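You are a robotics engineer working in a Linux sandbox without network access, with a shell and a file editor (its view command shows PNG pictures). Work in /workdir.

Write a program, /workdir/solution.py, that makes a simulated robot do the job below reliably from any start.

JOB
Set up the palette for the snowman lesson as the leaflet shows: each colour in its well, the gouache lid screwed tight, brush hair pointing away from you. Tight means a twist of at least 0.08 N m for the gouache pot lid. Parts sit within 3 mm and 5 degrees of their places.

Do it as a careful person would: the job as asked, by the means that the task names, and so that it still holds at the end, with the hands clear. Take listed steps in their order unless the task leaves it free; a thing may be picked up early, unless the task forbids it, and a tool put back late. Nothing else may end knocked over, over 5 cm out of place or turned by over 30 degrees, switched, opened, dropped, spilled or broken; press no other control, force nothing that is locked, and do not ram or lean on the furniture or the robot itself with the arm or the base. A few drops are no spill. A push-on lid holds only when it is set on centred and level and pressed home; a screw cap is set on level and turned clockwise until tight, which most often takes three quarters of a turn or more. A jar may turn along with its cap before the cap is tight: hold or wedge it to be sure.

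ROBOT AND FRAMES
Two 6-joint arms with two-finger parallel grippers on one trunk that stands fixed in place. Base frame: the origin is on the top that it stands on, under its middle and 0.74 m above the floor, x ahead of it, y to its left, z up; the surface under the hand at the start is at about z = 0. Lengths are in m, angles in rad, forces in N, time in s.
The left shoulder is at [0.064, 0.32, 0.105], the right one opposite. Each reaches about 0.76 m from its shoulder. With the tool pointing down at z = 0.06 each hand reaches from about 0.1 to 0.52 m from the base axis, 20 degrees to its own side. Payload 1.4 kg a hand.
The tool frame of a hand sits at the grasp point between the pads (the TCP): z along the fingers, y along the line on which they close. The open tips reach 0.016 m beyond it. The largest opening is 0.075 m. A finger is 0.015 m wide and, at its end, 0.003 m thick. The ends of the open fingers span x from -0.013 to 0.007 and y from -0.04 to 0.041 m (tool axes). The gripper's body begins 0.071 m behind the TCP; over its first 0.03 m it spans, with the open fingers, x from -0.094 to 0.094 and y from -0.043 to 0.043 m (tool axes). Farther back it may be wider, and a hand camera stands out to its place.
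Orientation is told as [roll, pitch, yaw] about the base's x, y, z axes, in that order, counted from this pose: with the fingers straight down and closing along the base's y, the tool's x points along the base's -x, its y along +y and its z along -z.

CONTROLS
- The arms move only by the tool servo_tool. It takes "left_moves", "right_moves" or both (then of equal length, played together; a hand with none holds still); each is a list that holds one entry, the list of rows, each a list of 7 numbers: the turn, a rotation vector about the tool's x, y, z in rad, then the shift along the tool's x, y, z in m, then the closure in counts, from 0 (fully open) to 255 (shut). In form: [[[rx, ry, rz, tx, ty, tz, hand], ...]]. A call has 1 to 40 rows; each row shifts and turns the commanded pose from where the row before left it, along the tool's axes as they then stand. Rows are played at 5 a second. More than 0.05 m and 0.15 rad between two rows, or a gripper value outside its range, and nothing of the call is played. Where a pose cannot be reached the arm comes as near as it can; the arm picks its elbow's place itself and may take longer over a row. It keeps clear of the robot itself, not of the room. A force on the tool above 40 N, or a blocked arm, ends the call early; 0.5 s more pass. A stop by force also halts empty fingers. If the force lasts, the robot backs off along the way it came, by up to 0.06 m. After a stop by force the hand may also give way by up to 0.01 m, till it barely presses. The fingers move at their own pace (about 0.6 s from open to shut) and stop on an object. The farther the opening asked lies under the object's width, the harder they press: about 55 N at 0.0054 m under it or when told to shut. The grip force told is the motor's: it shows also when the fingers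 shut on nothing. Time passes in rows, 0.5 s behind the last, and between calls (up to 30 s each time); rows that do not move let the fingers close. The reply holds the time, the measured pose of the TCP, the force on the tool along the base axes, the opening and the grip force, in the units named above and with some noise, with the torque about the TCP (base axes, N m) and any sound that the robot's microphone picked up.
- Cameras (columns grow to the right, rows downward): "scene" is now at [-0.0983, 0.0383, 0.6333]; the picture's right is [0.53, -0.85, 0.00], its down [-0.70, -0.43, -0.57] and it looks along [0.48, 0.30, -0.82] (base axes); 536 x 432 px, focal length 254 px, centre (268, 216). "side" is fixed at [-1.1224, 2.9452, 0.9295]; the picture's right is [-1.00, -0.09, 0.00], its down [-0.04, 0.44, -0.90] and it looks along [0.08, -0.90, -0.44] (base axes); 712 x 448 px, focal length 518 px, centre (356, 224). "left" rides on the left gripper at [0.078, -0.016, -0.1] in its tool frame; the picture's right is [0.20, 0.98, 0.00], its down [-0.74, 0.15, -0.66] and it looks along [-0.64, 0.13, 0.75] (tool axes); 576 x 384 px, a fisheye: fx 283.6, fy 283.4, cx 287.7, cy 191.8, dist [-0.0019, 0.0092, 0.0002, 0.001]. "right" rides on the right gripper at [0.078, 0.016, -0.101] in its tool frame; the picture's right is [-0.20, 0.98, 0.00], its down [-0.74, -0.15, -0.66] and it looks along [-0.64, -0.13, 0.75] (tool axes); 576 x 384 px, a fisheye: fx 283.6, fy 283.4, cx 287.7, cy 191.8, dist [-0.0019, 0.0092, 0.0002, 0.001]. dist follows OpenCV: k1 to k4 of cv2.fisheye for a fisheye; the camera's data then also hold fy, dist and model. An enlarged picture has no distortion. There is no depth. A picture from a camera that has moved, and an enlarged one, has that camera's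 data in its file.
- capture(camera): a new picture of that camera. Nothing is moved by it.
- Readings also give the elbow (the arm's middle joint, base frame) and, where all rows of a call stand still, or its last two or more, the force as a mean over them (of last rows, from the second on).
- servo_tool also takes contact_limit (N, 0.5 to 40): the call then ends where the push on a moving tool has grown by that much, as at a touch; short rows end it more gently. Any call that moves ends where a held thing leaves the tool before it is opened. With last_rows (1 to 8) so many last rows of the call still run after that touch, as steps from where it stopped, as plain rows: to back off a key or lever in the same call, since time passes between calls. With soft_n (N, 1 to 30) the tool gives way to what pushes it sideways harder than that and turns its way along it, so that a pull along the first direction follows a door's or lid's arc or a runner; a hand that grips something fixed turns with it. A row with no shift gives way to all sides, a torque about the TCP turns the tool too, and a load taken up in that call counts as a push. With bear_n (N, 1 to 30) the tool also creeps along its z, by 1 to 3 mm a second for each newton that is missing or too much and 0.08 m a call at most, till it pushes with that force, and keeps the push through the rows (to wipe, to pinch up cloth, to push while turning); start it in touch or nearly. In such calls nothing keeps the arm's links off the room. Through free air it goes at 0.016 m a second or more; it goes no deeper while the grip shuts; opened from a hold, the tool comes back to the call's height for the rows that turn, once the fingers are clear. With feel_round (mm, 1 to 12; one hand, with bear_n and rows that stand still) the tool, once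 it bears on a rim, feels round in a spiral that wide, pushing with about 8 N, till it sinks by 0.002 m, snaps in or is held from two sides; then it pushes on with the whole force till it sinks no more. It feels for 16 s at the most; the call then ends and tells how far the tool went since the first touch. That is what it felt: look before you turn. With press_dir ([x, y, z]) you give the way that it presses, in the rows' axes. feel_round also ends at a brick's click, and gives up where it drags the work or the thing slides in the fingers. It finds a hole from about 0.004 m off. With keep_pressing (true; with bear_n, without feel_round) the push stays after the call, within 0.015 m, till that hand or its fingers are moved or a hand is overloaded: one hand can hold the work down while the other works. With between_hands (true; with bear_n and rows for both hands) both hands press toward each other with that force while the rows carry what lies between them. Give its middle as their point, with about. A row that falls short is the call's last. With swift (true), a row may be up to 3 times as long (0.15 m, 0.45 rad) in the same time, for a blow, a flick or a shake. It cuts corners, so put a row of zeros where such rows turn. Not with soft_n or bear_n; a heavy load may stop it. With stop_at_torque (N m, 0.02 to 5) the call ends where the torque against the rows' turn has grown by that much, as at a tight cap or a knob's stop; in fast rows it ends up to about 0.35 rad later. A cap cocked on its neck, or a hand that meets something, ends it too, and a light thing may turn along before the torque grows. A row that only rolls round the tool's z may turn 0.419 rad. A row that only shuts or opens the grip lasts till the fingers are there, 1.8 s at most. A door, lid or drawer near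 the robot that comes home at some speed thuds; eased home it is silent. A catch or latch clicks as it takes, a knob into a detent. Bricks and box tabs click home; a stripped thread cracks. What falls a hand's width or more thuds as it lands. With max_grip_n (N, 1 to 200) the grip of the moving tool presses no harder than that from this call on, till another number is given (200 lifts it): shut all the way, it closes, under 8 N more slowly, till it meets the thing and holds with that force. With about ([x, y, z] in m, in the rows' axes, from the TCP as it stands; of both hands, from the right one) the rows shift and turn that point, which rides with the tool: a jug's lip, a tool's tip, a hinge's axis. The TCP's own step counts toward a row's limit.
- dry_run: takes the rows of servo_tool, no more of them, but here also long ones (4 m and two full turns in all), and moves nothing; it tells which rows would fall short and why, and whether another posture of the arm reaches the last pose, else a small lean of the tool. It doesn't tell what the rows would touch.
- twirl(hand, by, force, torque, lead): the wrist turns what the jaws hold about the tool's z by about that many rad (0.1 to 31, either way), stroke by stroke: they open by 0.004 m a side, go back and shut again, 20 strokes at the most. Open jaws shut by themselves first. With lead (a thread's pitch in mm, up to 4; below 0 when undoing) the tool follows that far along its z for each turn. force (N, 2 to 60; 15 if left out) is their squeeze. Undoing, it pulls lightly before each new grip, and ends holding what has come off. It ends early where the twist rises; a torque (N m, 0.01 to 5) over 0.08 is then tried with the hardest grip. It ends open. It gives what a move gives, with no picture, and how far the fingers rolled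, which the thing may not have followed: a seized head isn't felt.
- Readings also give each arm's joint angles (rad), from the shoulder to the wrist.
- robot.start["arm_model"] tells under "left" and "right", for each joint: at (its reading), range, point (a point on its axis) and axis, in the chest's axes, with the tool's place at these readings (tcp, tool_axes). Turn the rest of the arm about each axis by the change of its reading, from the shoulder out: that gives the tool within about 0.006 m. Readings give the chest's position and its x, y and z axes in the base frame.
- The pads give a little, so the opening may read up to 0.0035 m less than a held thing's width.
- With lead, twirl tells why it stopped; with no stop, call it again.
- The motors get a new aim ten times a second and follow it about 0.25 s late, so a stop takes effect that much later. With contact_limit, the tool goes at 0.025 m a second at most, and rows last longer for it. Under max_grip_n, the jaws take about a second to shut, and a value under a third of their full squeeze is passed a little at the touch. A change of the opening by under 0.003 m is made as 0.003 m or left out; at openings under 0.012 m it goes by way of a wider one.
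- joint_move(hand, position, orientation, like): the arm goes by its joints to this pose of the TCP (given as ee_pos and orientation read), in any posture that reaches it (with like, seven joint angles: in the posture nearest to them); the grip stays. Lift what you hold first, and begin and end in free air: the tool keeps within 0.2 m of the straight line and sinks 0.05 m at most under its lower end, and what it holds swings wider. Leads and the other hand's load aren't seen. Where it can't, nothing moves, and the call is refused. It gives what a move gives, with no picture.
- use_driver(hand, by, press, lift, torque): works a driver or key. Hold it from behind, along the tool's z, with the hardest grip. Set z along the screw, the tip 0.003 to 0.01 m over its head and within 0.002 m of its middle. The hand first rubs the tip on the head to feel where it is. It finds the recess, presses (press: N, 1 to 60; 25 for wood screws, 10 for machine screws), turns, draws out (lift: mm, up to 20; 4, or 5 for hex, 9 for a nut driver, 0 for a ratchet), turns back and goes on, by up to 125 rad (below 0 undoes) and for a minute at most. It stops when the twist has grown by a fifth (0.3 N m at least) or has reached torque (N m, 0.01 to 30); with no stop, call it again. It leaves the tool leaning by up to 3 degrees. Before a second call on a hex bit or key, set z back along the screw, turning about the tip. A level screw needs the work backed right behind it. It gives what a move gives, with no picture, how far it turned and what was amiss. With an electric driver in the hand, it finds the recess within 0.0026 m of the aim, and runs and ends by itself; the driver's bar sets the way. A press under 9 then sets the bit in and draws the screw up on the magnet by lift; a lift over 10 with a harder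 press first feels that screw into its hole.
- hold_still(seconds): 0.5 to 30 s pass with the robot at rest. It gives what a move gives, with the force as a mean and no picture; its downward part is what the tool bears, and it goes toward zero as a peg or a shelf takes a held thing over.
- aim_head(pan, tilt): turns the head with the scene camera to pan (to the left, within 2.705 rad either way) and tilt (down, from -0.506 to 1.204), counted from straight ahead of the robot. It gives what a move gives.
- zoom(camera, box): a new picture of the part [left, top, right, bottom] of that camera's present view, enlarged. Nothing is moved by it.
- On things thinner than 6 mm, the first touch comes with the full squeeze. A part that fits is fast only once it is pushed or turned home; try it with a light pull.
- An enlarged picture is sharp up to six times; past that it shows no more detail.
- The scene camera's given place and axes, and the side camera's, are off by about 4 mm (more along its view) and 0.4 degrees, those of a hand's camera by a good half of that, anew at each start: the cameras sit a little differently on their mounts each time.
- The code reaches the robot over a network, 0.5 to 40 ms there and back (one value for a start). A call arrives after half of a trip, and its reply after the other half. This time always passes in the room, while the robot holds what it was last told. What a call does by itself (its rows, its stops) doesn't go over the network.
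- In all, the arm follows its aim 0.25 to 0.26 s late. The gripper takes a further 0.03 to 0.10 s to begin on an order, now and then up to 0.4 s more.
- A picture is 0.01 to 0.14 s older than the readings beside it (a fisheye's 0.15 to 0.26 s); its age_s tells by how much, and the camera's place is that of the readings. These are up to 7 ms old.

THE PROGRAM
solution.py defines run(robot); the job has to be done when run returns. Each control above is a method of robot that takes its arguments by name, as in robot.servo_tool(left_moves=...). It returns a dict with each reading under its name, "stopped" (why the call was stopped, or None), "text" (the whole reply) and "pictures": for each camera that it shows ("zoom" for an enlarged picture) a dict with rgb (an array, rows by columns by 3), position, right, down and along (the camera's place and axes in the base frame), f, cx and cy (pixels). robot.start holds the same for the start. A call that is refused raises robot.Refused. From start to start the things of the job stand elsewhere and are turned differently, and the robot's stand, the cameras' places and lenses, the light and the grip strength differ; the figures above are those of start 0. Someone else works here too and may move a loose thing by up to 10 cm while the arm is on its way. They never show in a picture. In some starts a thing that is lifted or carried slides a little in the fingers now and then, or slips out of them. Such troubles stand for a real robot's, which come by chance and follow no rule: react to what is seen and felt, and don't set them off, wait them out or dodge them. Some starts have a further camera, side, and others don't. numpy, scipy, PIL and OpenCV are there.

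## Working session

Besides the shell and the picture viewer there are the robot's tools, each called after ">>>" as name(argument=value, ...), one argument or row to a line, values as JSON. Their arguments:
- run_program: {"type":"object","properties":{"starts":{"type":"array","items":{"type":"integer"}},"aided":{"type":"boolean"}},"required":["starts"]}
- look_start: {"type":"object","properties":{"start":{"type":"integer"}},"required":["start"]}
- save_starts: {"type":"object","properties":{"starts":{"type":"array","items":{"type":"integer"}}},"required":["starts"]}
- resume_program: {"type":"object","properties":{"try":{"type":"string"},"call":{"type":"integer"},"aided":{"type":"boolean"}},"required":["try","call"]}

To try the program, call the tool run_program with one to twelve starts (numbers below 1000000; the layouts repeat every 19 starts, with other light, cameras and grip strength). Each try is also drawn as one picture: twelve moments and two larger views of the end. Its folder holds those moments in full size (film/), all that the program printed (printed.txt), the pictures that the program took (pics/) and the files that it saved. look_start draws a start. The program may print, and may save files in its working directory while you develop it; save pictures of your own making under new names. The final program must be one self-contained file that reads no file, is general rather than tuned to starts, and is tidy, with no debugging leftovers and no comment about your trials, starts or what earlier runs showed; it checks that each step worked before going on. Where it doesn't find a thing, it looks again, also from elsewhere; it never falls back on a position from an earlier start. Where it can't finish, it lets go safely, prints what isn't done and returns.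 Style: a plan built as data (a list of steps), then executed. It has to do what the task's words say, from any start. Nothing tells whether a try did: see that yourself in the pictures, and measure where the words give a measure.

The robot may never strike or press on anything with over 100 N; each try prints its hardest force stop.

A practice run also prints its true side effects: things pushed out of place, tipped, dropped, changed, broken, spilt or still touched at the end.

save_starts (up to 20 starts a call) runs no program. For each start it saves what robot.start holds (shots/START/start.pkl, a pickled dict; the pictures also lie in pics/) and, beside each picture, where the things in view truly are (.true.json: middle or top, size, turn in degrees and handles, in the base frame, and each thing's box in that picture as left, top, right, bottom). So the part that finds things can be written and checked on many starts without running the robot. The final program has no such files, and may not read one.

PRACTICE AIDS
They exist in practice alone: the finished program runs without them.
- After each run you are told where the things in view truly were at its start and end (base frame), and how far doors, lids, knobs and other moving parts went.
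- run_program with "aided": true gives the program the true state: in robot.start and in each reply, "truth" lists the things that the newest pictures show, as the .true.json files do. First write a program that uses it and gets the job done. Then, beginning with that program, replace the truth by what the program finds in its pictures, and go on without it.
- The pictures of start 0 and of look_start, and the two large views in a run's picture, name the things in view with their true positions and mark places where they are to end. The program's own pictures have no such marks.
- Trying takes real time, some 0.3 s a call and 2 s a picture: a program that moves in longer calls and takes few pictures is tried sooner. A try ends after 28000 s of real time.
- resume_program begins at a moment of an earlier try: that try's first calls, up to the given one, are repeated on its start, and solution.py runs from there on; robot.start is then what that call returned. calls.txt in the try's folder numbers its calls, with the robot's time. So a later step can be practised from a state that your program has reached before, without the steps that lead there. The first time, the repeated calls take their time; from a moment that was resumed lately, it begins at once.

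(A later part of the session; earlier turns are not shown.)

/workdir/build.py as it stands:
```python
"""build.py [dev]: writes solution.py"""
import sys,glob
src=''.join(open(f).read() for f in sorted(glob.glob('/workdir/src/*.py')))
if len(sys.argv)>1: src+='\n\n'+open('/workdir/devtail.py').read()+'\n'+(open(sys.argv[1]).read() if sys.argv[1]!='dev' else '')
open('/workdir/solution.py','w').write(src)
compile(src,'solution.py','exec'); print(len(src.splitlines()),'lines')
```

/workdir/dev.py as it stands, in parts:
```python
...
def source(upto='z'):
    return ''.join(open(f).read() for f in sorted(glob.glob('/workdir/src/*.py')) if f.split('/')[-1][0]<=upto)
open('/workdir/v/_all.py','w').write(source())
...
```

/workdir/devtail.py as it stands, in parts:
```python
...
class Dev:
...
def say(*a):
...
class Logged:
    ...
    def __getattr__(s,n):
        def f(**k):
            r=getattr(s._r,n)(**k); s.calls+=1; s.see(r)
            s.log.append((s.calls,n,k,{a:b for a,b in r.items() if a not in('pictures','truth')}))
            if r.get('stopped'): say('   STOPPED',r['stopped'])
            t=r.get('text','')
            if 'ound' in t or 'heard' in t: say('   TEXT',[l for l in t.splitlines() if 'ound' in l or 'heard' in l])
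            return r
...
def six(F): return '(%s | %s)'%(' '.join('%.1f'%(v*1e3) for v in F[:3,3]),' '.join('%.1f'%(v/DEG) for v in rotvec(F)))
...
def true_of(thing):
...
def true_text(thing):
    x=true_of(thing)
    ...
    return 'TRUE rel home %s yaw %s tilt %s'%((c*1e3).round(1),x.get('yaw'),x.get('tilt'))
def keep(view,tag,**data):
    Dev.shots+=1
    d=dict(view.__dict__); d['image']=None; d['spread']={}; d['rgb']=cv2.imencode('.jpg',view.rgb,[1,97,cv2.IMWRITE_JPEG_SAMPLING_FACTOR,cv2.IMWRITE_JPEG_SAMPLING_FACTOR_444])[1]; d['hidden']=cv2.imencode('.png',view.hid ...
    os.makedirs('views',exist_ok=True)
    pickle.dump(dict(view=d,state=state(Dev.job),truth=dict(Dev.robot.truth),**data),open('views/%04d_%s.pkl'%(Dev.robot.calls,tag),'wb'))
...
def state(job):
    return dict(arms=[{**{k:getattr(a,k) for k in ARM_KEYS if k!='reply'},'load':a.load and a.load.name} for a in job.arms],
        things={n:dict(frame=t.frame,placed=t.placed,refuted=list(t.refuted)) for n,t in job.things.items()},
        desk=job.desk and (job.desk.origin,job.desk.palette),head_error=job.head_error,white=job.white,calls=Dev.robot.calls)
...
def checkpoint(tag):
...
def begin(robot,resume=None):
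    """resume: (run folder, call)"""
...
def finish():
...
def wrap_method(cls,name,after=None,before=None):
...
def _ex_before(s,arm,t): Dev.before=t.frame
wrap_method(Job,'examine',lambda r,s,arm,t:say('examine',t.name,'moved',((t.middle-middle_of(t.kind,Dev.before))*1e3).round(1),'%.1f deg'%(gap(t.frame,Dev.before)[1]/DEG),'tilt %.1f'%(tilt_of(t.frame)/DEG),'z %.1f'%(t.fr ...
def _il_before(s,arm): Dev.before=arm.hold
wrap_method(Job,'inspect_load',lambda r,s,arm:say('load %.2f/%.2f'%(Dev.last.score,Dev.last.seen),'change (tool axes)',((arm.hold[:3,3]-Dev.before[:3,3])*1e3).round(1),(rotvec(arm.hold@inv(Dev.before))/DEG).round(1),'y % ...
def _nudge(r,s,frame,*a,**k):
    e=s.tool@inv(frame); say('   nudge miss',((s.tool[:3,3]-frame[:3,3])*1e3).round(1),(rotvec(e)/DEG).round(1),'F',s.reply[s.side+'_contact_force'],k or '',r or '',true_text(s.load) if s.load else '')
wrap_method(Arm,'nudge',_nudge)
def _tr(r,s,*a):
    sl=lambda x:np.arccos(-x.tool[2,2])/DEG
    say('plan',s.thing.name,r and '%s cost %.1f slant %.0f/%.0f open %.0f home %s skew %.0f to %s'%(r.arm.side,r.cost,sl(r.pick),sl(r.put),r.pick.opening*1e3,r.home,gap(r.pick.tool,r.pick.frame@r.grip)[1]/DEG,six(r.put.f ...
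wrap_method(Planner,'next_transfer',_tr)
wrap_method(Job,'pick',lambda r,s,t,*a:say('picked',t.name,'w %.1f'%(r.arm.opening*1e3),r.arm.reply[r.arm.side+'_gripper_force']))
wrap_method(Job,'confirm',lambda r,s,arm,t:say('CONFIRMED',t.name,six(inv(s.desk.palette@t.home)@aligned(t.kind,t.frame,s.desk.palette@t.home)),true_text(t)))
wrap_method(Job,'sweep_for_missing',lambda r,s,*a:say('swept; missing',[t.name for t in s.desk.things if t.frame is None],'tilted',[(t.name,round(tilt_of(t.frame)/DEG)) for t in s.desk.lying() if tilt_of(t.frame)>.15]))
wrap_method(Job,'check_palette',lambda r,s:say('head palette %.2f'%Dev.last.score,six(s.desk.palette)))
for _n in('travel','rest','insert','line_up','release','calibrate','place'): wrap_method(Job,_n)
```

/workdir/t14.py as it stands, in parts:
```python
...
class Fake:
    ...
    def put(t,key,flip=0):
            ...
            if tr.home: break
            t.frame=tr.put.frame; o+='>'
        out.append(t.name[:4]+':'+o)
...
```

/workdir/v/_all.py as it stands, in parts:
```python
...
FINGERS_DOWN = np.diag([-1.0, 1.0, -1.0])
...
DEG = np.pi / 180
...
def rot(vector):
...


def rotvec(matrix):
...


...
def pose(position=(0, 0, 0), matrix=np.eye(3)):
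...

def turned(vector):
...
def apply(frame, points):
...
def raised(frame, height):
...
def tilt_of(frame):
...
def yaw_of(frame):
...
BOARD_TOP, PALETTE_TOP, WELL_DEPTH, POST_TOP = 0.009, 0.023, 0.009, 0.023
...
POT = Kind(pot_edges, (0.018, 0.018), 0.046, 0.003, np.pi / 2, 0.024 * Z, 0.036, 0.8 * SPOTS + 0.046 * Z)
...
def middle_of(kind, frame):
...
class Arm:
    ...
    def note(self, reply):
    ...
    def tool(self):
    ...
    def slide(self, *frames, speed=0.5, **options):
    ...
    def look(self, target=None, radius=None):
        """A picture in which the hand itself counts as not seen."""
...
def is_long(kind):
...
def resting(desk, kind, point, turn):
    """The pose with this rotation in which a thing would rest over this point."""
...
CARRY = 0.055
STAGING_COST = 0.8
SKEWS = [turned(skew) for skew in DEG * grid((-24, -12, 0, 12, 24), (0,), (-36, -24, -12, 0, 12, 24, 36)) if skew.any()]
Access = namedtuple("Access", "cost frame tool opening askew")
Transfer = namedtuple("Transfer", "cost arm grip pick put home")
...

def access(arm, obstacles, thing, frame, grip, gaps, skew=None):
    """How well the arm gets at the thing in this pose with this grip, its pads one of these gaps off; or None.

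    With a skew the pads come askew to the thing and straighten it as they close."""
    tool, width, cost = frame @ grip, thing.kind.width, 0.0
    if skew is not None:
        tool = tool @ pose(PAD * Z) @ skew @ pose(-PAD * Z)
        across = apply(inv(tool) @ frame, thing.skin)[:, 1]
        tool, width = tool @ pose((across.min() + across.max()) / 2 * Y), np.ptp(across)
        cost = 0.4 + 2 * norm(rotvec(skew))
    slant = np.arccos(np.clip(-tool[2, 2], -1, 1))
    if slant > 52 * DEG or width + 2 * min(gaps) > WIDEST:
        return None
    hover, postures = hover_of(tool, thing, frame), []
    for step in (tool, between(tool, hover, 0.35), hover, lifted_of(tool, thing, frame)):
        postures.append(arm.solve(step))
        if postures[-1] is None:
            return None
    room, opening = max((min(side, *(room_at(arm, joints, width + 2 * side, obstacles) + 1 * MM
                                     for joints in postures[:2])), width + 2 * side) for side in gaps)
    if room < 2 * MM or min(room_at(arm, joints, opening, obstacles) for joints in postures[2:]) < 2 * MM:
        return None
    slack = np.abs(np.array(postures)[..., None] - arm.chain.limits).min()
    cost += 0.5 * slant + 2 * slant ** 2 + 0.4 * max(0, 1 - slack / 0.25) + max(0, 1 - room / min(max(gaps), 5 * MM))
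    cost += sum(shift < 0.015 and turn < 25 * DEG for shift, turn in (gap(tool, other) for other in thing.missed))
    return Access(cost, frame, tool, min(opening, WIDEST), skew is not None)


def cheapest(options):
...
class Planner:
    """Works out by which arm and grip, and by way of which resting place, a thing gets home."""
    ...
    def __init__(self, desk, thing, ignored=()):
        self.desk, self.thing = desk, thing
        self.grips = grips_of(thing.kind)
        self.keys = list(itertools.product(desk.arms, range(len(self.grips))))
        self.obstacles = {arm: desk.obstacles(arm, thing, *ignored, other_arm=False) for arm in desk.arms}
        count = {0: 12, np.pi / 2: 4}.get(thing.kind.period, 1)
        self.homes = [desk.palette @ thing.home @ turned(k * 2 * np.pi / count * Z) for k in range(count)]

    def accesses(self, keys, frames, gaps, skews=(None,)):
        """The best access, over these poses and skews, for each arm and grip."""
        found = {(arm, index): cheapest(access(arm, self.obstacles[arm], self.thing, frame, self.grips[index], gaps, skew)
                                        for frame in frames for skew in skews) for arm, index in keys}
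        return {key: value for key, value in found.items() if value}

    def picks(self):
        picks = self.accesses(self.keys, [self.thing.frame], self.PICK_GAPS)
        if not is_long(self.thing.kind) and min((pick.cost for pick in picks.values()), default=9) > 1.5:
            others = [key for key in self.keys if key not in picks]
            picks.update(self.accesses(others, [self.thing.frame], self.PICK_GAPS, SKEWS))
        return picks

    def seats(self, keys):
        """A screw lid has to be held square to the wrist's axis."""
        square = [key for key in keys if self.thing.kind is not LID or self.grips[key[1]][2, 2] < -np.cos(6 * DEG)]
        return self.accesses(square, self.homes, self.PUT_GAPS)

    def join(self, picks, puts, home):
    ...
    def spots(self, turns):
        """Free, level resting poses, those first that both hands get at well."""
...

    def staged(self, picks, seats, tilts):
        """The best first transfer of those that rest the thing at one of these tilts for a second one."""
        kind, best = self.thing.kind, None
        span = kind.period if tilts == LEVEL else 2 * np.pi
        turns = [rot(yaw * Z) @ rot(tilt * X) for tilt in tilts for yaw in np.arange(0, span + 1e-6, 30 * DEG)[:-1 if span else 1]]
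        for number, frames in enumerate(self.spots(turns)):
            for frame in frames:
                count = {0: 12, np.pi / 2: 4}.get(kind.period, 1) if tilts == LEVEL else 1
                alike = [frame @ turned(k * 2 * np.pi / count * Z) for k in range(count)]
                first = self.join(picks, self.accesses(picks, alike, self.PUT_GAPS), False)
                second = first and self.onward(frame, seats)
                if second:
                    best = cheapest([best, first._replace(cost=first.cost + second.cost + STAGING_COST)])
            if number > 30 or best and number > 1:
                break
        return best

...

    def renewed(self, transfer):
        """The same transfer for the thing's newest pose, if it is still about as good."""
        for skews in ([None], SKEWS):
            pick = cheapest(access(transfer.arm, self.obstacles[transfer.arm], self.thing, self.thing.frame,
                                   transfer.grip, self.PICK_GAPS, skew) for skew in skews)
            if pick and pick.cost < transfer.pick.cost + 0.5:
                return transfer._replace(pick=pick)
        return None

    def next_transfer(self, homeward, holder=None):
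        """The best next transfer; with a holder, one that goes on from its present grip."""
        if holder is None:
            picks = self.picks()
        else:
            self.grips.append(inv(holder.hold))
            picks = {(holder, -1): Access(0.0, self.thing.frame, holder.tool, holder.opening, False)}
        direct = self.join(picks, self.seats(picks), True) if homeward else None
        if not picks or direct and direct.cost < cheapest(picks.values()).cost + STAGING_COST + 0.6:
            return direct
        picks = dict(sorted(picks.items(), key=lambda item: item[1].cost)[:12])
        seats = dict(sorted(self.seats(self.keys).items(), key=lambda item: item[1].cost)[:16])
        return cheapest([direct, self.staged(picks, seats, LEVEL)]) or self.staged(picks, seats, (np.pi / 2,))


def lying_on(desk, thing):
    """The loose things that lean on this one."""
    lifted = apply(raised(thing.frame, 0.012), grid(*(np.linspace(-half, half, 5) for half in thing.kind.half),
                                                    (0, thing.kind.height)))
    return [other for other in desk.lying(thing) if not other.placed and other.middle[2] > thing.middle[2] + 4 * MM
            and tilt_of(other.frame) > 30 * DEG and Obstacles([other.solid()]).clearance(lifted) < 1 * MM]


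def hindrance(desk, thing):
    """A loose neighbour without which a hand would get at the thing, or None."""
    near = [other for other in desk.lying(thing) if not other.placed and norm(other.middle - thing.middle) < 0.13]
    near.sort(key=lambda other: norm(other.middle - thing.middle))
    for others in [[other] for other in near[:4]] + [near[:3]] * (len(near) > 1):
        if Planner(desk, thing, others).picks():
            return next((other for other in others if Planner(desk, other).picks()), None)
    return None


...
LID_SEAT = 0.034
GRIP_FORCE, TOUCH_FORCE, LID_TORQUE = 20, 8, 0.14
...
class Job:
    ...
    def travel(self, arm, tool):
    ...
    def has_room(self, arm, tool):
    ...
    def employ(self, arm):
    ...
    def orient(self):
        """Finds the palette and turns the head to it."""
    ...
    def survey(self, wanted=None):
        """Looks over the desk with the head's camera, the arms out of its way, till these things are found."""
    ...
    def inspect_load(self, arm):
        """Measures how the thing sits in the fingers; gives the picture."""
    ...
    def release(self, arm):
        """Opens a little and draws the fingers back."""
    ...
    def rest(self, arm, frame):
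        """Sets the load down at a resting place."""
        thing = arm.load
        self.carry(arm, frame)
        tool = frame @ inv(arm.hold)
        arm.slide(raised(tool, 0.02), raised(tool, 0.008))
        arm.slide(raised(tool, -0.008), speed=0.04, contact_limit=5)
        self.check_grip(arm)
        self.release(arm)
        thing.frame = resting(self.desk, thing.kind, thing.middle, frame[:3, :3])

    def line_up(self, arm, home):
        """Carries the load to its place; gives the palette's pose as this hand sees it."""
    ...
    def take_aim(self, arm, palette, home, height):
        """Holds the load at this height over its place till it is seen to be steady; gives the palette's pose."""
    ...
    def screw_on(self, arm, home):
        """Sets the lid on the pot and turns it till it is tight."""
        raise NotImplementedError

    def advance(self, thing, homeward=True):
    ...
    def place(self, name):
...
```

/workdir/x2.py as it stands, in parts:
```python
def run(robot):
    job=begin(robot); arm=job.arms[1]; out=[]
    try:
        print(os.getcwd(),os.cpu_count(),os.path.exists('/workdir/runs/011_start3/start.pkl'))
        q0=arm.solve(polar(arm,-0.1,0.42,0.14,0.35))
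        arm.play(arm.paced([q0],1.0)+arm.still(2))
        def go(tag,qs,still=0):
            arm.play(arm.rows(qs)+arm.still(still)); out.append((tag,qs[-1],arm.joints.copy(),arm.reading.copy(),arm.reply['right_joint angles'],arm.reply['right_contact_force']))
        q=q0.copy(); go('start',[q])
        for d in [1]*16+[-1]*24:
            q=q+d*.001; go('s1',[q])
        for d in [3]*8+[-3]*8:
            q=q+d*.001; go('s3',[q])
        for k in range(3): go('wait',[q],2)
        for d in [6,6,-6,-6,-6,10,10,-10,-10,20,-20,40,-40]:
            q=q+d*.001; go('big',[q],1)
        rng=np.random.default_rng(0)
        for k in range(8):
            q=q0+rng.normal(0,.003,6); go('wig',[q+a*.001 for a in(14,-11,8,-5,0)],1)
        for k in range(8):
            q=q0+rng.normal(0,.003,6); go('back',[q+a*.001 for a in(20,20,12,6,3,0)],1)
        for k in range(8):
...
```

```bash
cd /workdir && cat > ed.py <<'E'
def sub(p,a,b,n=1):
    p='/workdir/src/'+p+'.py' if '.' not in p else '/workdir/'+p; s=open(p).read(); assert a in s,(p,a); open(p,'w').write(s.replace(a,b) if n==0 else s.replace(a,b,n))
def cut(p,a,b,new):
    p='/workdir/src/'+p+'.py' if '.' not in p else '/workdir/'+p; s=open(p).read(); i=s.index(a); j=s.index(b,i) if b else len(s); open(p,'w').write(s[:i]+new+s[j:])
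E
python - <<'E'
from ed import *
sub('h_grasps','''    slant = np.arccos(np.clip(-tool[2, 2], -1, 1))
    if slant > 52 * DEG or''','''    cost += slant_cost(tool)
    if cost == np.inf or''')
sub('h_grasps','cost += 0.5 * slant + 2 * slant ** 2 + 0.4','cost += 0.4')
sub('h_grasps','def access(','''def slant_cost(tool):
    slant = np.arccos(np.clip(-tool[2, 2], -1, 1))
    return 0.5 * slant + 2 * slant ** 2 if slant < 52 * DEG else np.inf


def alike(kind, frame):
    """The poses that do as well as this one for a square or a round thing."""
    count = {0: 12, np.pi / 2: 4}.get(kind.period, 1)
    return [frame @ turned(k * 2 * np.pi / count * Z) for k in range(count)]


def settled(desk, kind, frame):
    """The pose that a thing takes when it is let go in this one."""
    turn = rot(yaw_of(frame) * Z) if tilt_of(frame) < 30 * DEG else frame[:3, :3]
    return resting(desk, kind, middle_of(kind, frame), turn)


def access(''')
cut('h_grasps','        count = {0: 12, np.pi / 2: 4}.get(thing.kind.period, 1)\n        self.homes','\n    def accesses','        self.homes = alike(thing.kind, desk.palette @ thing.home)\n')
cut('h_grasps','    def picks(self)','    def seats','''    def picks(self, askew):
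        skews = [None] + SKEWS * (askew and not is_long(self.thing.kind))
        return self.accesses(self.keys, [self.thing.frame], self.PICK_GAPS, skews)

''')
cut('h_grasps','    def staged(','    def renewed','''    def staged(self, picks, tilt):
        """The best first transfer of those that set the thing down at this tilt for a second one."""
        kind, best = self.thing.kind, None
        yaws = np.arange(0, 2 * np.pi if tilt or is_long(kind) else kind.period, 30 * DEG)
        turns = [rot(yaw * Z) @ rot(tilt * X) for yaw in (yaws if len(yaws) else [0])]
        costs = {key: pick.cost + 0.3 * min(slant_cost(frame @ self.grips[key[1]]) for frame in alike(kind, turned(tilt * X)))
                 for key, pick in picks.items()}
        picks = {key: picks[key] for key in sorted(costs, key=costs.get)[:14] if costs[key] < np.inf}
        seats = dict(sorted(self.seats(self.keys).items(), key=lambda item: item[1].cost)[:16])
        for number, frames in enumerate(self.spots(turns) if picks else ()):
            for frame in frames:
                first = self.join(picks, self.accesses(picks, alike(kind, frame), self.PUT_GAPS), False)
                second = first and self.onward(settled(self.desk, kind, frame), seats)
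                if second:
                    best = cheapest([best, first._replace(cost=first.cost + second.cost + STAGING_COST + 3 * tilt)])
            if number > 30 or best and number > 1:
                break
        return best

    def onward(self, frame, seats):
        """How the thing would go on from a resting pose: home, or else on to its feet."""
        if tilt_of(frame) < 5 * DEG:
            return self.join(self.accesses(seats, [frame], self.PICK_GAPS), seats, True)
        picks = self.accesses(self.keys, [frame], self.PICK_GAPS)
        upright = [resting(self.desk, self.thing.kind, frame[:3, 3], rot(yaw * Z) @ rot(ROCKING * X))
                   for yaw in np.arange(0, 360, 60) * DEG]
        return self.join(picks, self.accesses(picks, [each for pose_ in upright for each in alike(self.thing.kind, pose_)],
                                              self.PUT_GAPS), False)

''')
cut('h_grasps','    def next_transfer','def lying_on','''    def best_of(self, picks, homeward):
        direct = self.join(picks, self.seats(picks), True) if homeward else None
        if not picks or direct and direct.cost < cheapest(picks.values()).cost + STAGING_COST + 0.6:
            return direct
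        return cheapest([direct, self.staged(picks, 0)])

    def next_transfer(self, homeward, holder=None):
        """The best next transfer; with a holder, one that goes on from its present grip."""
        if holder is None:
            picks = self.picks(False)
        else:
            self.grips.append(inv(holder.hold))
            picks = {(holder, -1): Access(0.0, self.thing.frame, holder.tool, holder.opening, False)}
        best = self.best_of(picks, homeward)
        if holder is None and (best is None or best.pick.cost > 1.5):
            picks = self.picks(True)
            best = cheapest([best, self.best_of(picks, homeward)])
        if is_long(self.thing.kind):
            return best
        return best or self.staged(picks, ROCKING) or self.staged(picks, np.pi / 2)


''')
sub('h_grasps','others).picks():','others).picks(False):')
sub('h_grasps','Planner(desk, other).picks()','Planner(desk, other).picks(True)')
sub('h_grasps','STAGING_COST = 0.8\n','STAGING_COST = 0.8\nROCKING = 20 * DEG\n')
sub('i_job','thing.frame = resting(self.desk, thing.kind, thing.middle, frame[:3, :3])','thing.frame = settled(self.desk, thing.kind, thing.frame)')
sub('t14.py',"t.frame=tr.put.frame; o+='>'","t.frame=settled(d,t.kind,tr.put.frame); o+='~>' if tilt_of(tr.put.frame)>.1 else '>'")
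E
python t14.py 0 1 2 7 8 9 & python t14.py 3 5 10 11 15 16; wait
```

```text
3 -0.4 leaf:l20/20 lemo:l10/10 oran:l10/10 ochr:l0/0 turq:l12/20>r0/0 coba:l0/0>r0/0 viol:r10/10 grey:l10/10>r0/0 sien:r0/0 red:l10/10 rose:r0/0 blac:l0/0>r0/0 dish:r0/0 pot:l16/30>r0/0 dipp:r0/0 teal:r10/10 redb:r0/0 11s
5 -0.5 leaf:r0/0 lemo:l0/0>r0/0 oran:r0/0 ochr:r10/10 turq:l4/20>r0/0 coba:r0/0 viol:r0/0 grey:l10/10>r0/0 sien:r20/20 red:l20/20>r0/0 rose:r0/0 blac:l0/0>r0/0 dish:r0/0 pot:r10/10 dipp:r10/10 teal:r0/0 redb:r0/0 11s
10 -0.5 leaf:r0/0 lemo:l0/0>r0/0 oran:r0/0 ochr:l23/0 turq:l20/20>r0/0 coba:r20/20 viol:r10/10 grey:l23/40>r0/0 sien:r20/20 red:l10/10>r0/0 rose:r0/0 blac:l0/0>r0/0 dish:r0/0 pot:r0/0 dipp:r0/0 teal:r0/0 redb:r0/0 11s
11 -0.4 leaf:l20/20 lemo:l10/10 oran:l10/10 ochr:l30/40>r0/0 turq:l0/0>r0/0 coba:l0/0>r0/0 viol:l0/0>r0/0 grey:l0/0>r0/0 sien:l10/10 red:l0/0 rose:r0/0 blac:l5/20>r0/0 dish:r0/0 pot:l0/0>r0/0 dipp:r0/0 teal:r10/10 redb:r0/0 14s
15 -0.35 leaf:l4/10*!1.9 lemo:l10/10 oran:l0/0 ochr:l0/0 turq:l26/40>r10/10 coba:r10/10 viol:l0/0>r0/0 grey:l0/0>r0/0 sien:l0/0 red:l10/10 rose:l18/40>r0/0 blac:l20/20 dish:r10/10 pot:r20/20 dipp:r0/0 teal:r20/20 redb:r10/10 12s
16 -0.5 leaf:r0/0 lemo:l3/20>r0/0 oran:r0/0 ochr:l0/0 turq:l22/40>r0/0 coba:r0/0 viol:r16/0 grey:l21/40>r0/0 sien:r20/20 red:r20/20 rose:r21/0 blac:l0/0>r0/0 dish:r0/0 pot:r0/0 dipp:r20/20 teal:r0/0 redb:r0/0 7s
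0 0 leaf:l0/0 lemo:l30/30>l0/0 oran:l0/0 ochr:l10/10 turq:l20/20 coba:l0/0 viol:l0/0 grey:l10/10 sien:l0/0 red:l0/0 rose:l0/0* blac:l30/30>l0/0 dish:l0/0 pot:l24/40>l0/0 dipp:r20/20>l0/0 teal:l10/10 redb:l20/20 15s
1 0 leaf:l0/0 lemo:l30/30>l0/0 oran:l0/0 ochr:l10/10 turq:l20/20 coba:l0/0 viol:l0/0 grey:l10/10 sien:l0/0 red:l0/0 rose:l0/0 blac:l37/40*!2.0~>l0/0 dish:l0/0 pot:l0/0 dipp:l20/20 teal:l10/10 redb:l20/20 8s
2 -0.4 leaf:l20/20 lemo:l10/10 oran:r0/0 ochr:l0/0 turq:l10/10>r0/0 coba:l0/0>r0/0 viol:l0/0>r0/0 grey:l28/40>r0/0 sien:l10/10 red:l0/0 rose:r0/0 blac:l4/20>r0/0 dish:r0/0 pot:l0/0>r0/0 dipp:r10/10 teal:r10/10 redb:r0/0 12s
7 -0.1 leaf:l0/0 lemo:l30/30>l0/0 oran:l0/0 ochr:l10/10 turq:l0/0 coba:l0/0 viol:l0/0 grey:l10/10 sien:l0/0 red:l0/0 rose:l2/0* blac:l10/10 dish:l10/10 pot:l19/0 dipp:r10/10 teal:l40/40 redb:r0/0>l0/0 10s
8 -0.4 leaf:l20/20 lemo:l22/40>r0/0 oran:r0/0 ochr:l0/0 turq:l8/10*>r0/0 coba:l3/10*>r0/0 viol:r0/0 grey:l5/20>r0/0 sien:l10/10 red:l0/0 rose:r0/0 blac:l0/0>r0/0 dish:r0/0 pot:r0/0 dipp:r10/10 teal:r10/10 redb:r0/0 17s
9 -0.1 leaf:l0/0 lemo:l20/20 oran:l0/0 ochr:l10/10 turq:l23/40>l0/0 coba:l0/0 viol:l6/10* grey:l10/10 sien:l0/0 red:l0/0 rose:l0/0 blac:l0/0 dish:l10/10 pot:l0/0 dipp:r10/10 teal:l40/40 redb:r0/0>l0/0 11s
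```

```bash
cd /workdir && python - <<'E'
from ed import *
sub('i_job','''        raise NotImplementedError
''','''        lid, pot = arm.load, self.things["gouache pot"]
        home = pose(apply(inv(self.desk.palette) @ pot.frame, LID_SEAT * Z), home[:3, :3])
        depth = POT.height - LID_SEAT
        palette = self.line_up(arm, home)
        arm.slide(raised(palette @ home, depth + 0.016) @ inv(arm.hold))
        palette = self.take_aim(arm, palette, home, depth + 0.006)
        arm.slide(raised(palette @ home, depth + 0.003) @ inv(arm.hold), speed=0.1)
        checkpoint('lid over pot')
        arm.slide(raised(palette @ home, -0.003) @ inv(arm.hold), speed=0.04, contact_limit=5)
        say('lid at', six(inv(palette @ home) @ arm.tool @ arm.hold))
        self.inspect_load(arm)
        checkpoint('lid on pot')
        for k in range(3):
            arm.note(self.robot.twirl(hand=arm.side, by=6.3, force=25, torque=LID_TORQUE, lead=2.0))
            say(arm.reply['text'], {k: v for k, v in arm.reply.items() if 'left' not in k and 'right' not in k and k not in ('text', 'truth')})
            say('lid at', six(inv(palette @ home) @ arm.tool @ arm.hold))
            if arm.reply['stopped']:
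                break
        arm.aim = arm.reading
        self.release(arm)
        arm.look(lid.middle, 0.06)
        lid.placed = True
''')
cut('devtail.py','def _nudge(','def _tr(','''def _slide(r,s,*frames,**k):
    frame=frames[-1]
    if k.get('speed',.5)>.3: return
    e=s.tool@inv(frame); say('   miss',((s.tool[:3,3]-frame[:3,3])*1e3).round(1),(rotvec(e)/DEG).round(1),'F',s.reply[s.side+'_contact_force'],'STOP' if r else '',true_text(s.load) if s.load else '')
wrap_method(Arm,'slide',_slide)
''')
sub('devtail.py',"wrap_method(Job,'pick',lambda r,s,t,*a:say('picked',t.name,'w %.1f'%(r.arm.opening*1e3),r.arm.reply[r.arm.side+'_gripper_force']))","wrap_method(Job,'pick',lambda _,s,t,r:say('picked',t.name,'w %.1f'%(r.arm.opening*1e3),r.arm.reply[r.arm.side+'_gripper_force']))")
sub('devtail.py',"if r.get('stopped'): say('   STOPPED',r['stopped'])","if r.get('stopped') and 'as much as was asked' not in r['stopped']: say('   STOPPED',r['stopped'])")
sub('devtail.py',"refuted=list(t.refuted))","refuted=list(t.refuted),missed=list(t.missed))")
sub('devtail.py',"'calibrate','place')","'calibrate','place','advance','take_aim','carry','find')")
sub('devtail.py',"'z %.1f'%(t.frame[2,3]*1e3))","'z %.1f'%(t.frame[2,3]*1e3),'score %.2f'%Dev.fit.score,true_err(t))")
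sub('devtail.py',"def keep(",'''def true_err(thing):
    x=true_of(thing)
    if not x: return ''
    off=round((Dev.job.desk.origin[1,3]-.285)/.05)*.05
    return 'ERR %s'%((apply(inv(Dev.job.desk.origin),thing.middle)-(np.array(x['centre'])-[.35,.285+off,PALETTE_TOP]))*1e3).round(1)
_aligned=aligned
def aligned(*a):
    Dev.fit=Dev.last; return _aligned(*a)
def keep(''')
sub('devtail.py',"say('CONFIRMED',t.name,","say('CONFIRMED',t.name,'%.2f'%Dev.last.score,")
E
cat > x3.py <<'E'
def tour(job,points):
    for arm in job.arms:
        for point in points:
            P=apply(job.desk.palette,point); sight=(P-arm.chain.base)*[1,1,0]
            if norm(sight)>.5: continue
            job.employ(arm)
            for spin,lean,h in((-1.0,0,.085),(0,.1,.08),(1.0,0,.085),(0,.45,.09)):
                turn=rot((np.arctan2(sight[1],sight[0])+spin)*Z)@rot(-lean*Y)@FINGERS_DOWN
                tool=pose(P*[1,1,0]+h*Z-.02*turn[:,2]*[1,1,0],turn)
                if job.has_room(arm,tool):
                    job.travel(arm,tool); say('TOUR',point); arm.look(); arm.look(P,.075)
def run(robot):
    job=begin(robot)
    try:
        job.orient(); job.survey(); checkpoint('survey')
        for n in ['leaf green pan','black pan','mixing dish','gouache pot','dipper','tour','wash brush','round brush','lid']:
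            if n=='tour': tour(job,[(.072,.085,.005),(-.06,-.13,.01),(.05,-.157,.02)]); continue
            try: job.place(n)
            except Trouble as e: say('FAILED',e)
            checkpoint(n)
    except Exception: say(traceback.format_exc())
    finish()
E
python build.py x3.py
```

```text
1912 lines
```

>>> run_program(
  starts=[3,4,12],
  aided=true,
)

```text
start 3: the program ran to its end; ended at 419 s after 261 calls; force stops 0; side effects: snow pot lid is still touched; picture: runs/013_start3/film.png
truly, at the start (base frame, m): ochre paint pan middle [0.431, 0.215, 0.02], turned -179.0 degrees; orange paint pan middle [0.31, 0.225, 0.02], turned -156.0 degrees; lemon paint pan middle [0.515, 0.302, 0.02], turned 143.0 degrees; leaf green paint pan middle [0.203, 0.174, 0.02], turned -19.0 degrees; turquoise paint pan middle [0.348, 0.34, 0.019], turned 28.0 degrees; cobalt paint pan middle [0.241, 0.238, 0.02], turned -127.0 degrees; violet paint pan middle [0.092, 0.018, 0.011], turned 50.0 degrees; grey paint pan middle [0.488, 0.174, 0.02], turned 13.0 degrees; sienna paint pan middle [0.104, 0.125, 0.011], turned 67.0 degrees; red paint pan middle [0.48, 0.112, 0.02], turned 174.0 degrees; rose paint pan middle [0.189, -0.008, 0.02], turned 146.0 degrees; black paint pan middle [0.417, 0.157, 0.02], turned -173.0 degrees; mixing dish middle [0.3, -0.385, 0.02], turned 0.0 degrees; steel dipper middle [0.457, -0.4, 0.032], turned 25.0 degrees; square gouache pot middle [0.163, 0.244, 0.028], turned -20.0 degrees; teal wash brush middle [0.349, -0.475, 0.029], turned 0.0 degrees
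truly, at the end (base frame, m): ochre paint pan middle [0.431, 0.215, 0.02], turned -179.0 degrees; orange paint pan middle [0.31, 0.225, 0.02], turned -156.0 degrees; lemon paint pan middle [0.515, 0.302, 0.02], turned 143.0 degrees; leaf green paint pan middle [0.422, -0.03, 0.025], turned -90.0 degrees; turquoise paint pan middle [0.347, 0.34, 0.019], turned 28.0 degrees; cobalt paint pan middle [0.241, 0.238, 0.02], turned -127.0 degrees; violet paint pan middle [0.092, 0.018, 0.011], turned 50.0 degrees; grey paint pan middle [0.488, 0.174, 0.02], turned 13.0 degrees; sienna paint pan middle [0.104, 0.125, 0.011], turned 67.0 degrees; red paint pan middle [0.48, 0.112, 0.02], turned 174.0 degrees; rose paint pan middle [0.214, 0.051, 0.02], turned 143.0 degrees; black paint pan middle [0.279, -0.217, 0.025], turned 180.0 degrees; mixing dish middle [0.351, -0.151, 0.025], turned -90.0 degrees; steel dipper middle [0.4, -0.272, 0.037], turned 55.0 degrees; square gouache pot middle [0.163, 0.244, 0.028], turned -20.0 degrees; teal wash brush middle [0.348, 0.055, 0.043], turned 0.0 degrees
gouache pot: the left arm was stopped on its way: out of reach
gouache pot: the left arm was stopped on its way: out of reach
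gouache pot: the left arm was stopped on its way: out of reach
gouache pot: the left arm was stopped on its way: out of reach
gouache pot: the left arm was stopped on its way: out of reach
gouache pot: the left arm was stopped on its way: out of reach
gouache pot: the left arm was stopped on its way: out of reach
gouache pot: the left arm was stopped on its way: out of reach
gouache pot: the left arm was stopped on its way: out of reach
dipper: the dipper has slipped out of the fingers
wash brush: the wash brush does not sit in its place
round brush: no hand gets at the round brush
round brush: no hand gets at the round brush
round brush: no hand gets at the round brush
round brush: no hand gets at the round brush
round brush: no hand gets at the round brush
round brush: no hand gets at the round brush
round brush: no hand gets at the round brush
round brush: no hand gets at the round brush
round brush: no hand gets at the round brush
lid: the right arm has no free way
lid: the right arm has no free way
lid: the right arm has no free way
lid: the right arm has no free way
lid: the right arm has no free way
lid: the right arm has no free way
lid: the right arm has no free way
lid: the right arm has no free way
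lid: the right arm has no free way

start 4: the program ran to its end; ended at 398 s after 205 calls; force stops 0; side effects: none; picture: runs/013_start4/film.png
truly, at the start (base frame, m): ochre paint pan middle [0.4, 0.614, 0.02], turned 126.0 degrees; orange paint pan middle [0.319, 0.547, 0.02], turned 28.0 degrees; lemon paint pan middle [0.486, 0.699, 0.02], turned 173.0 degrees; leaf green paint pan middle [0.206, 0.485, 0.02], turned -114.0 degrees; turquoise paint pan middle [0.362, 0.7, 0.02], turned -136.0 degrees; cobalt paint pan middle [0.103, 0.404, 0.011], turned -176.0 degrees; violet paint pan middle [0.07, 0.537, 0.011], turned -134.0 degrees; grey paint pan middle [0.486, 0.589, 0.02], turned -140.0 degrees; sienna paint pan middle [0.094, 0.625, 0.011], turned 92.0 degrees; red paint pan middle [0.419, 0.535, 0.02], turned -94.0 degrees; rose paint pan middle [0.227, 0.683, 0.02], turned -123.0 degrees; black paint pan middle [0.419, 0.671, 0.02], turned -86.0 degrees; mixing dish middle [0.3, 0.015, 0.02], turned 0.0 degrees; steel dipper middle [0.413, 0.022, 0.032], turned 180.0 degrees; square gouache pot middle [0.036, 0.602, 0.023], turned -99.0 degrees; teal wash brush middle [0.349, -0.075, 0.029], turned 0.0 degrees
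truly, at the end (base frame, m): ochre paint pan middle [0.4, 0.614, 0.02], turned 126.0 degrees; orange paint pan middle [0.319, 0.547, 0.02], turned 28.0 degrees; lemon paint pan middle [0.486, 0.699, 0.02], turned 173.0 degrees; leaf green paint pan middle [0.422, 0.37, 0.025], turned -89.0 degrees; turquoise paint pan middle [0.362, 0.7, 0.02], turned -136.0 degrees; cobalt paint pan middle [0.103, 0.404, 0.011], turned -176.0 degrees; violet paint pan middle [0.07, 0.537, 0.011], turned -134.0 degrees; grey paint pan middle [0.486, 0.589, 0.02], turned -140.0 degrees; sienna paint pan middle [0.094, 0.625, 0.011], turned 92.0 degrees; red paint pan middle [0.419, 0.535, 0.02], turned -94.0 degrees; rose paint pan middle [0.227, 0.683, 0.02], turned -123.0 degrees; black paint pan middle [0.419, 0.671, 0.02], turned -86.0 degrees; mixing dish middle [0.3, 0.015, 0.02], turned 0.0 degrees; steel dipper middle [0.399, 0.129, 0.037], turned -150.0 degrees; square gouache pot middle [0.295, 0.128, 0.037], turned -180.0 degrees; teal wash brush middle [0.349, -0.075, 0.029], turned 0.0 degrees
black pan: no hand gets at the black pan
black pan: no hand gets at the black pan
black pan: no hand gets at the black pan
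black pan: no hand gets at the black pan
black pan: no hand gets at the black pan
black pan: no hand gets at the black pan
black pan: no hand gets at the black pan
black pan: no hand gets at the black pan
black pan: no hand gets at the black pan
mixing dish: no hand gets at the grey pan
mixing dish: no hand gets at the grey pan
mixing dish: no hand gets at the grey pan
mixing dish: no hand gets at the grey pan
mixing dish: no hand gets at the grey pan
mixing dish: no hand gets at the grey pan
mixing dish: no hand gets at the grey pan
mixing dish: no hand gets at the grey pan
mixing dish: no hand gets at the grey pan
gouache pot: the gouache pot is not where it was seen
gouache pot: the gouache pot is not where it was seen
wash brush: no hand gets at the wash brush
wash brush: no hand gets at the wash brush
wash brush: no hand gets at the wash brush
wash brush: no hand gets at the wash brush
wash brush: no hand gets at the wash brush
wash brush: no hand gets at the wash brush
wash brush: no hand gets at the wash brush
wash brush: no hand gets at the wash brush
wash brush: no hand gets at the wash brush
round brush: no hand gets at the round brush
round brush: no hand gets at the round brush
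round brush: no hand gets at the round brush
round brush: no hand gets at the round brush
round brush: no hand gets at the round brush
round brush: no hand gets at the round brush
round brush: no hand gets at the round brush
round brush: no hand gets at the round brush
round brush: no hand gets at the round brush

start 12: the program ran to its end; ended at 459 s after 288 calls; force stops 0; side effects: none; picture: runs/013_start12/film.png
truly, at the start (base frame, m): ochre paint pan middle [0.407, 0.072, 0.02], turned -160.0 degrees; orange paint pan middle [0.085, -0.072, 0.011], turned 8.0 degrees; lemon paint pan middle [0.53, 0.208, 0.017], turned 16.0 degrees; leaf green paint pan middle [0.352, 0.103, 0.02], turned -89.0 degrees; turquoise paint pan middle [0.497, 0.016, 0.02], turned -7.0 degrees; cobalt paint pan middle [0.115, 0.006, 0.011], turned 45.0 degrees; violet paint pan middle [0.285, 0.155, 0.02], turned -72.0 degrees; grey paint pan middle [0.388, 0.222, 0.02], turned -19.0 degrees; sienna paint pan middle [0.045, 0.107, 0.011], turned 25.0 degrees; red paint pan middle [0.505, 0.143, 0.02], turned 70.0 degrees; rose paint pan middle [0.209, 0.152, 0.02], turned 133.0 degrees; black paint pan middle [0.462, 0.229, 0.02], turned 81.0 degrees; mixing dish middle [0.306, -0.453, 0.02], turned -178.0 degrees; steel dipper middle [0.45, -0.485, 0.032], turned -90.0 degrees; square gouache pot middle [0.182, 0.016, 0.032], turned -3.0 degrees; teal wash brush middle [0.349, -0.575, 0.029], turned 0.0 degrees
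truly, at the end (base frame, m): ochre paint pan middle [0.407, 0.072, 0.02], turned -160.0 degrees; orange paint pan middle [0.085, -0.072, 0.011], turned 8.0 degrees; lemon paint pan middle [0.53, 0.208, 0.017], turned 16.0 degrees; leaf green paint pan middle [0.422, -0.13, 0.025], turned -89.0 degrees; turquoise paint pan middle [0.497, 0.016, 0.02], turned -7.0 degrees; cobalt paint pan middle [0.115, 0.006, 0.011], turned 45.0 degrees; violet paint pan middle [0.285, 0.155, 0.02], turned -72.0 degrees; grey paint pan middle [0.388, 0.222, 0.02], turned -19.0 degrees; sienna paint pan middle [0.045, 0.107, 0.011], turned 25.0 degrees; red paint pan middle [0.505, 0.143, 0.02], turned 70.0 degrees; rose paint pan middle [0.209, 0.152, 0.02], turned 133.0 degrees; black paint pan middle [0.462, 0.229, 0.02], turned 81.0 degrees; mixing dish middle [0.349, -0.251, 0.025], turned -90.0 degrees; steel dipper middle [0.4, -0.373, 0.037], turned 60.0 degrees; square gouache pot middle [0.295, -0.372, 0.037], turned -90.0 degrees; teal wash brush middle [0.349, -0.575, 0.029], turned 0.0 degrees
black pan: the left hand's camera does not make out its fingers and the palette
black pan: the left hand's camera does not make out its fingers and the palette
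black pan: the left hand's camera does not make out its fingers and the palette
black pan: the left hand's camera does not make out its fingers and the palette
black pan: the left hand's camera does not make out its fingers and the palette
black pan: the left hand's camera does not make out its fingers and the palette
black pan: the left hand's camera does not make out its fingers and the palette
black pan: the left hand's camera does not make out its fingers and the palette
black pan: the left hand's camera does not make out its fingers and the palette
wash brush: no hand gets at the wash brush
wash brush: no hand gets at the wash brush
wash brush: no hand gets at the wash brush
wash brush: no hand gets at the wash brush
wash brush: no hand gets at the wash brush
wash brush: no hand gets at the wash brush
wash brush: no hand gets at the wash brush
wash brush: no hand gets at the wash brush
wash brush: no hand gets at the wash brush
round brush: no hand gets at the round brush
round brush: no hand gets at the round brush
round brush: no hand gets at the round brush
round brush: no hand gets at the round brush
round brush: no hand gets at the round brush
round brush: no hand gets at the round brush
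round brush: no hand gets at the round brush
round brush: no hand gets at the round brush
round brush: no hand gets at the round brush
```

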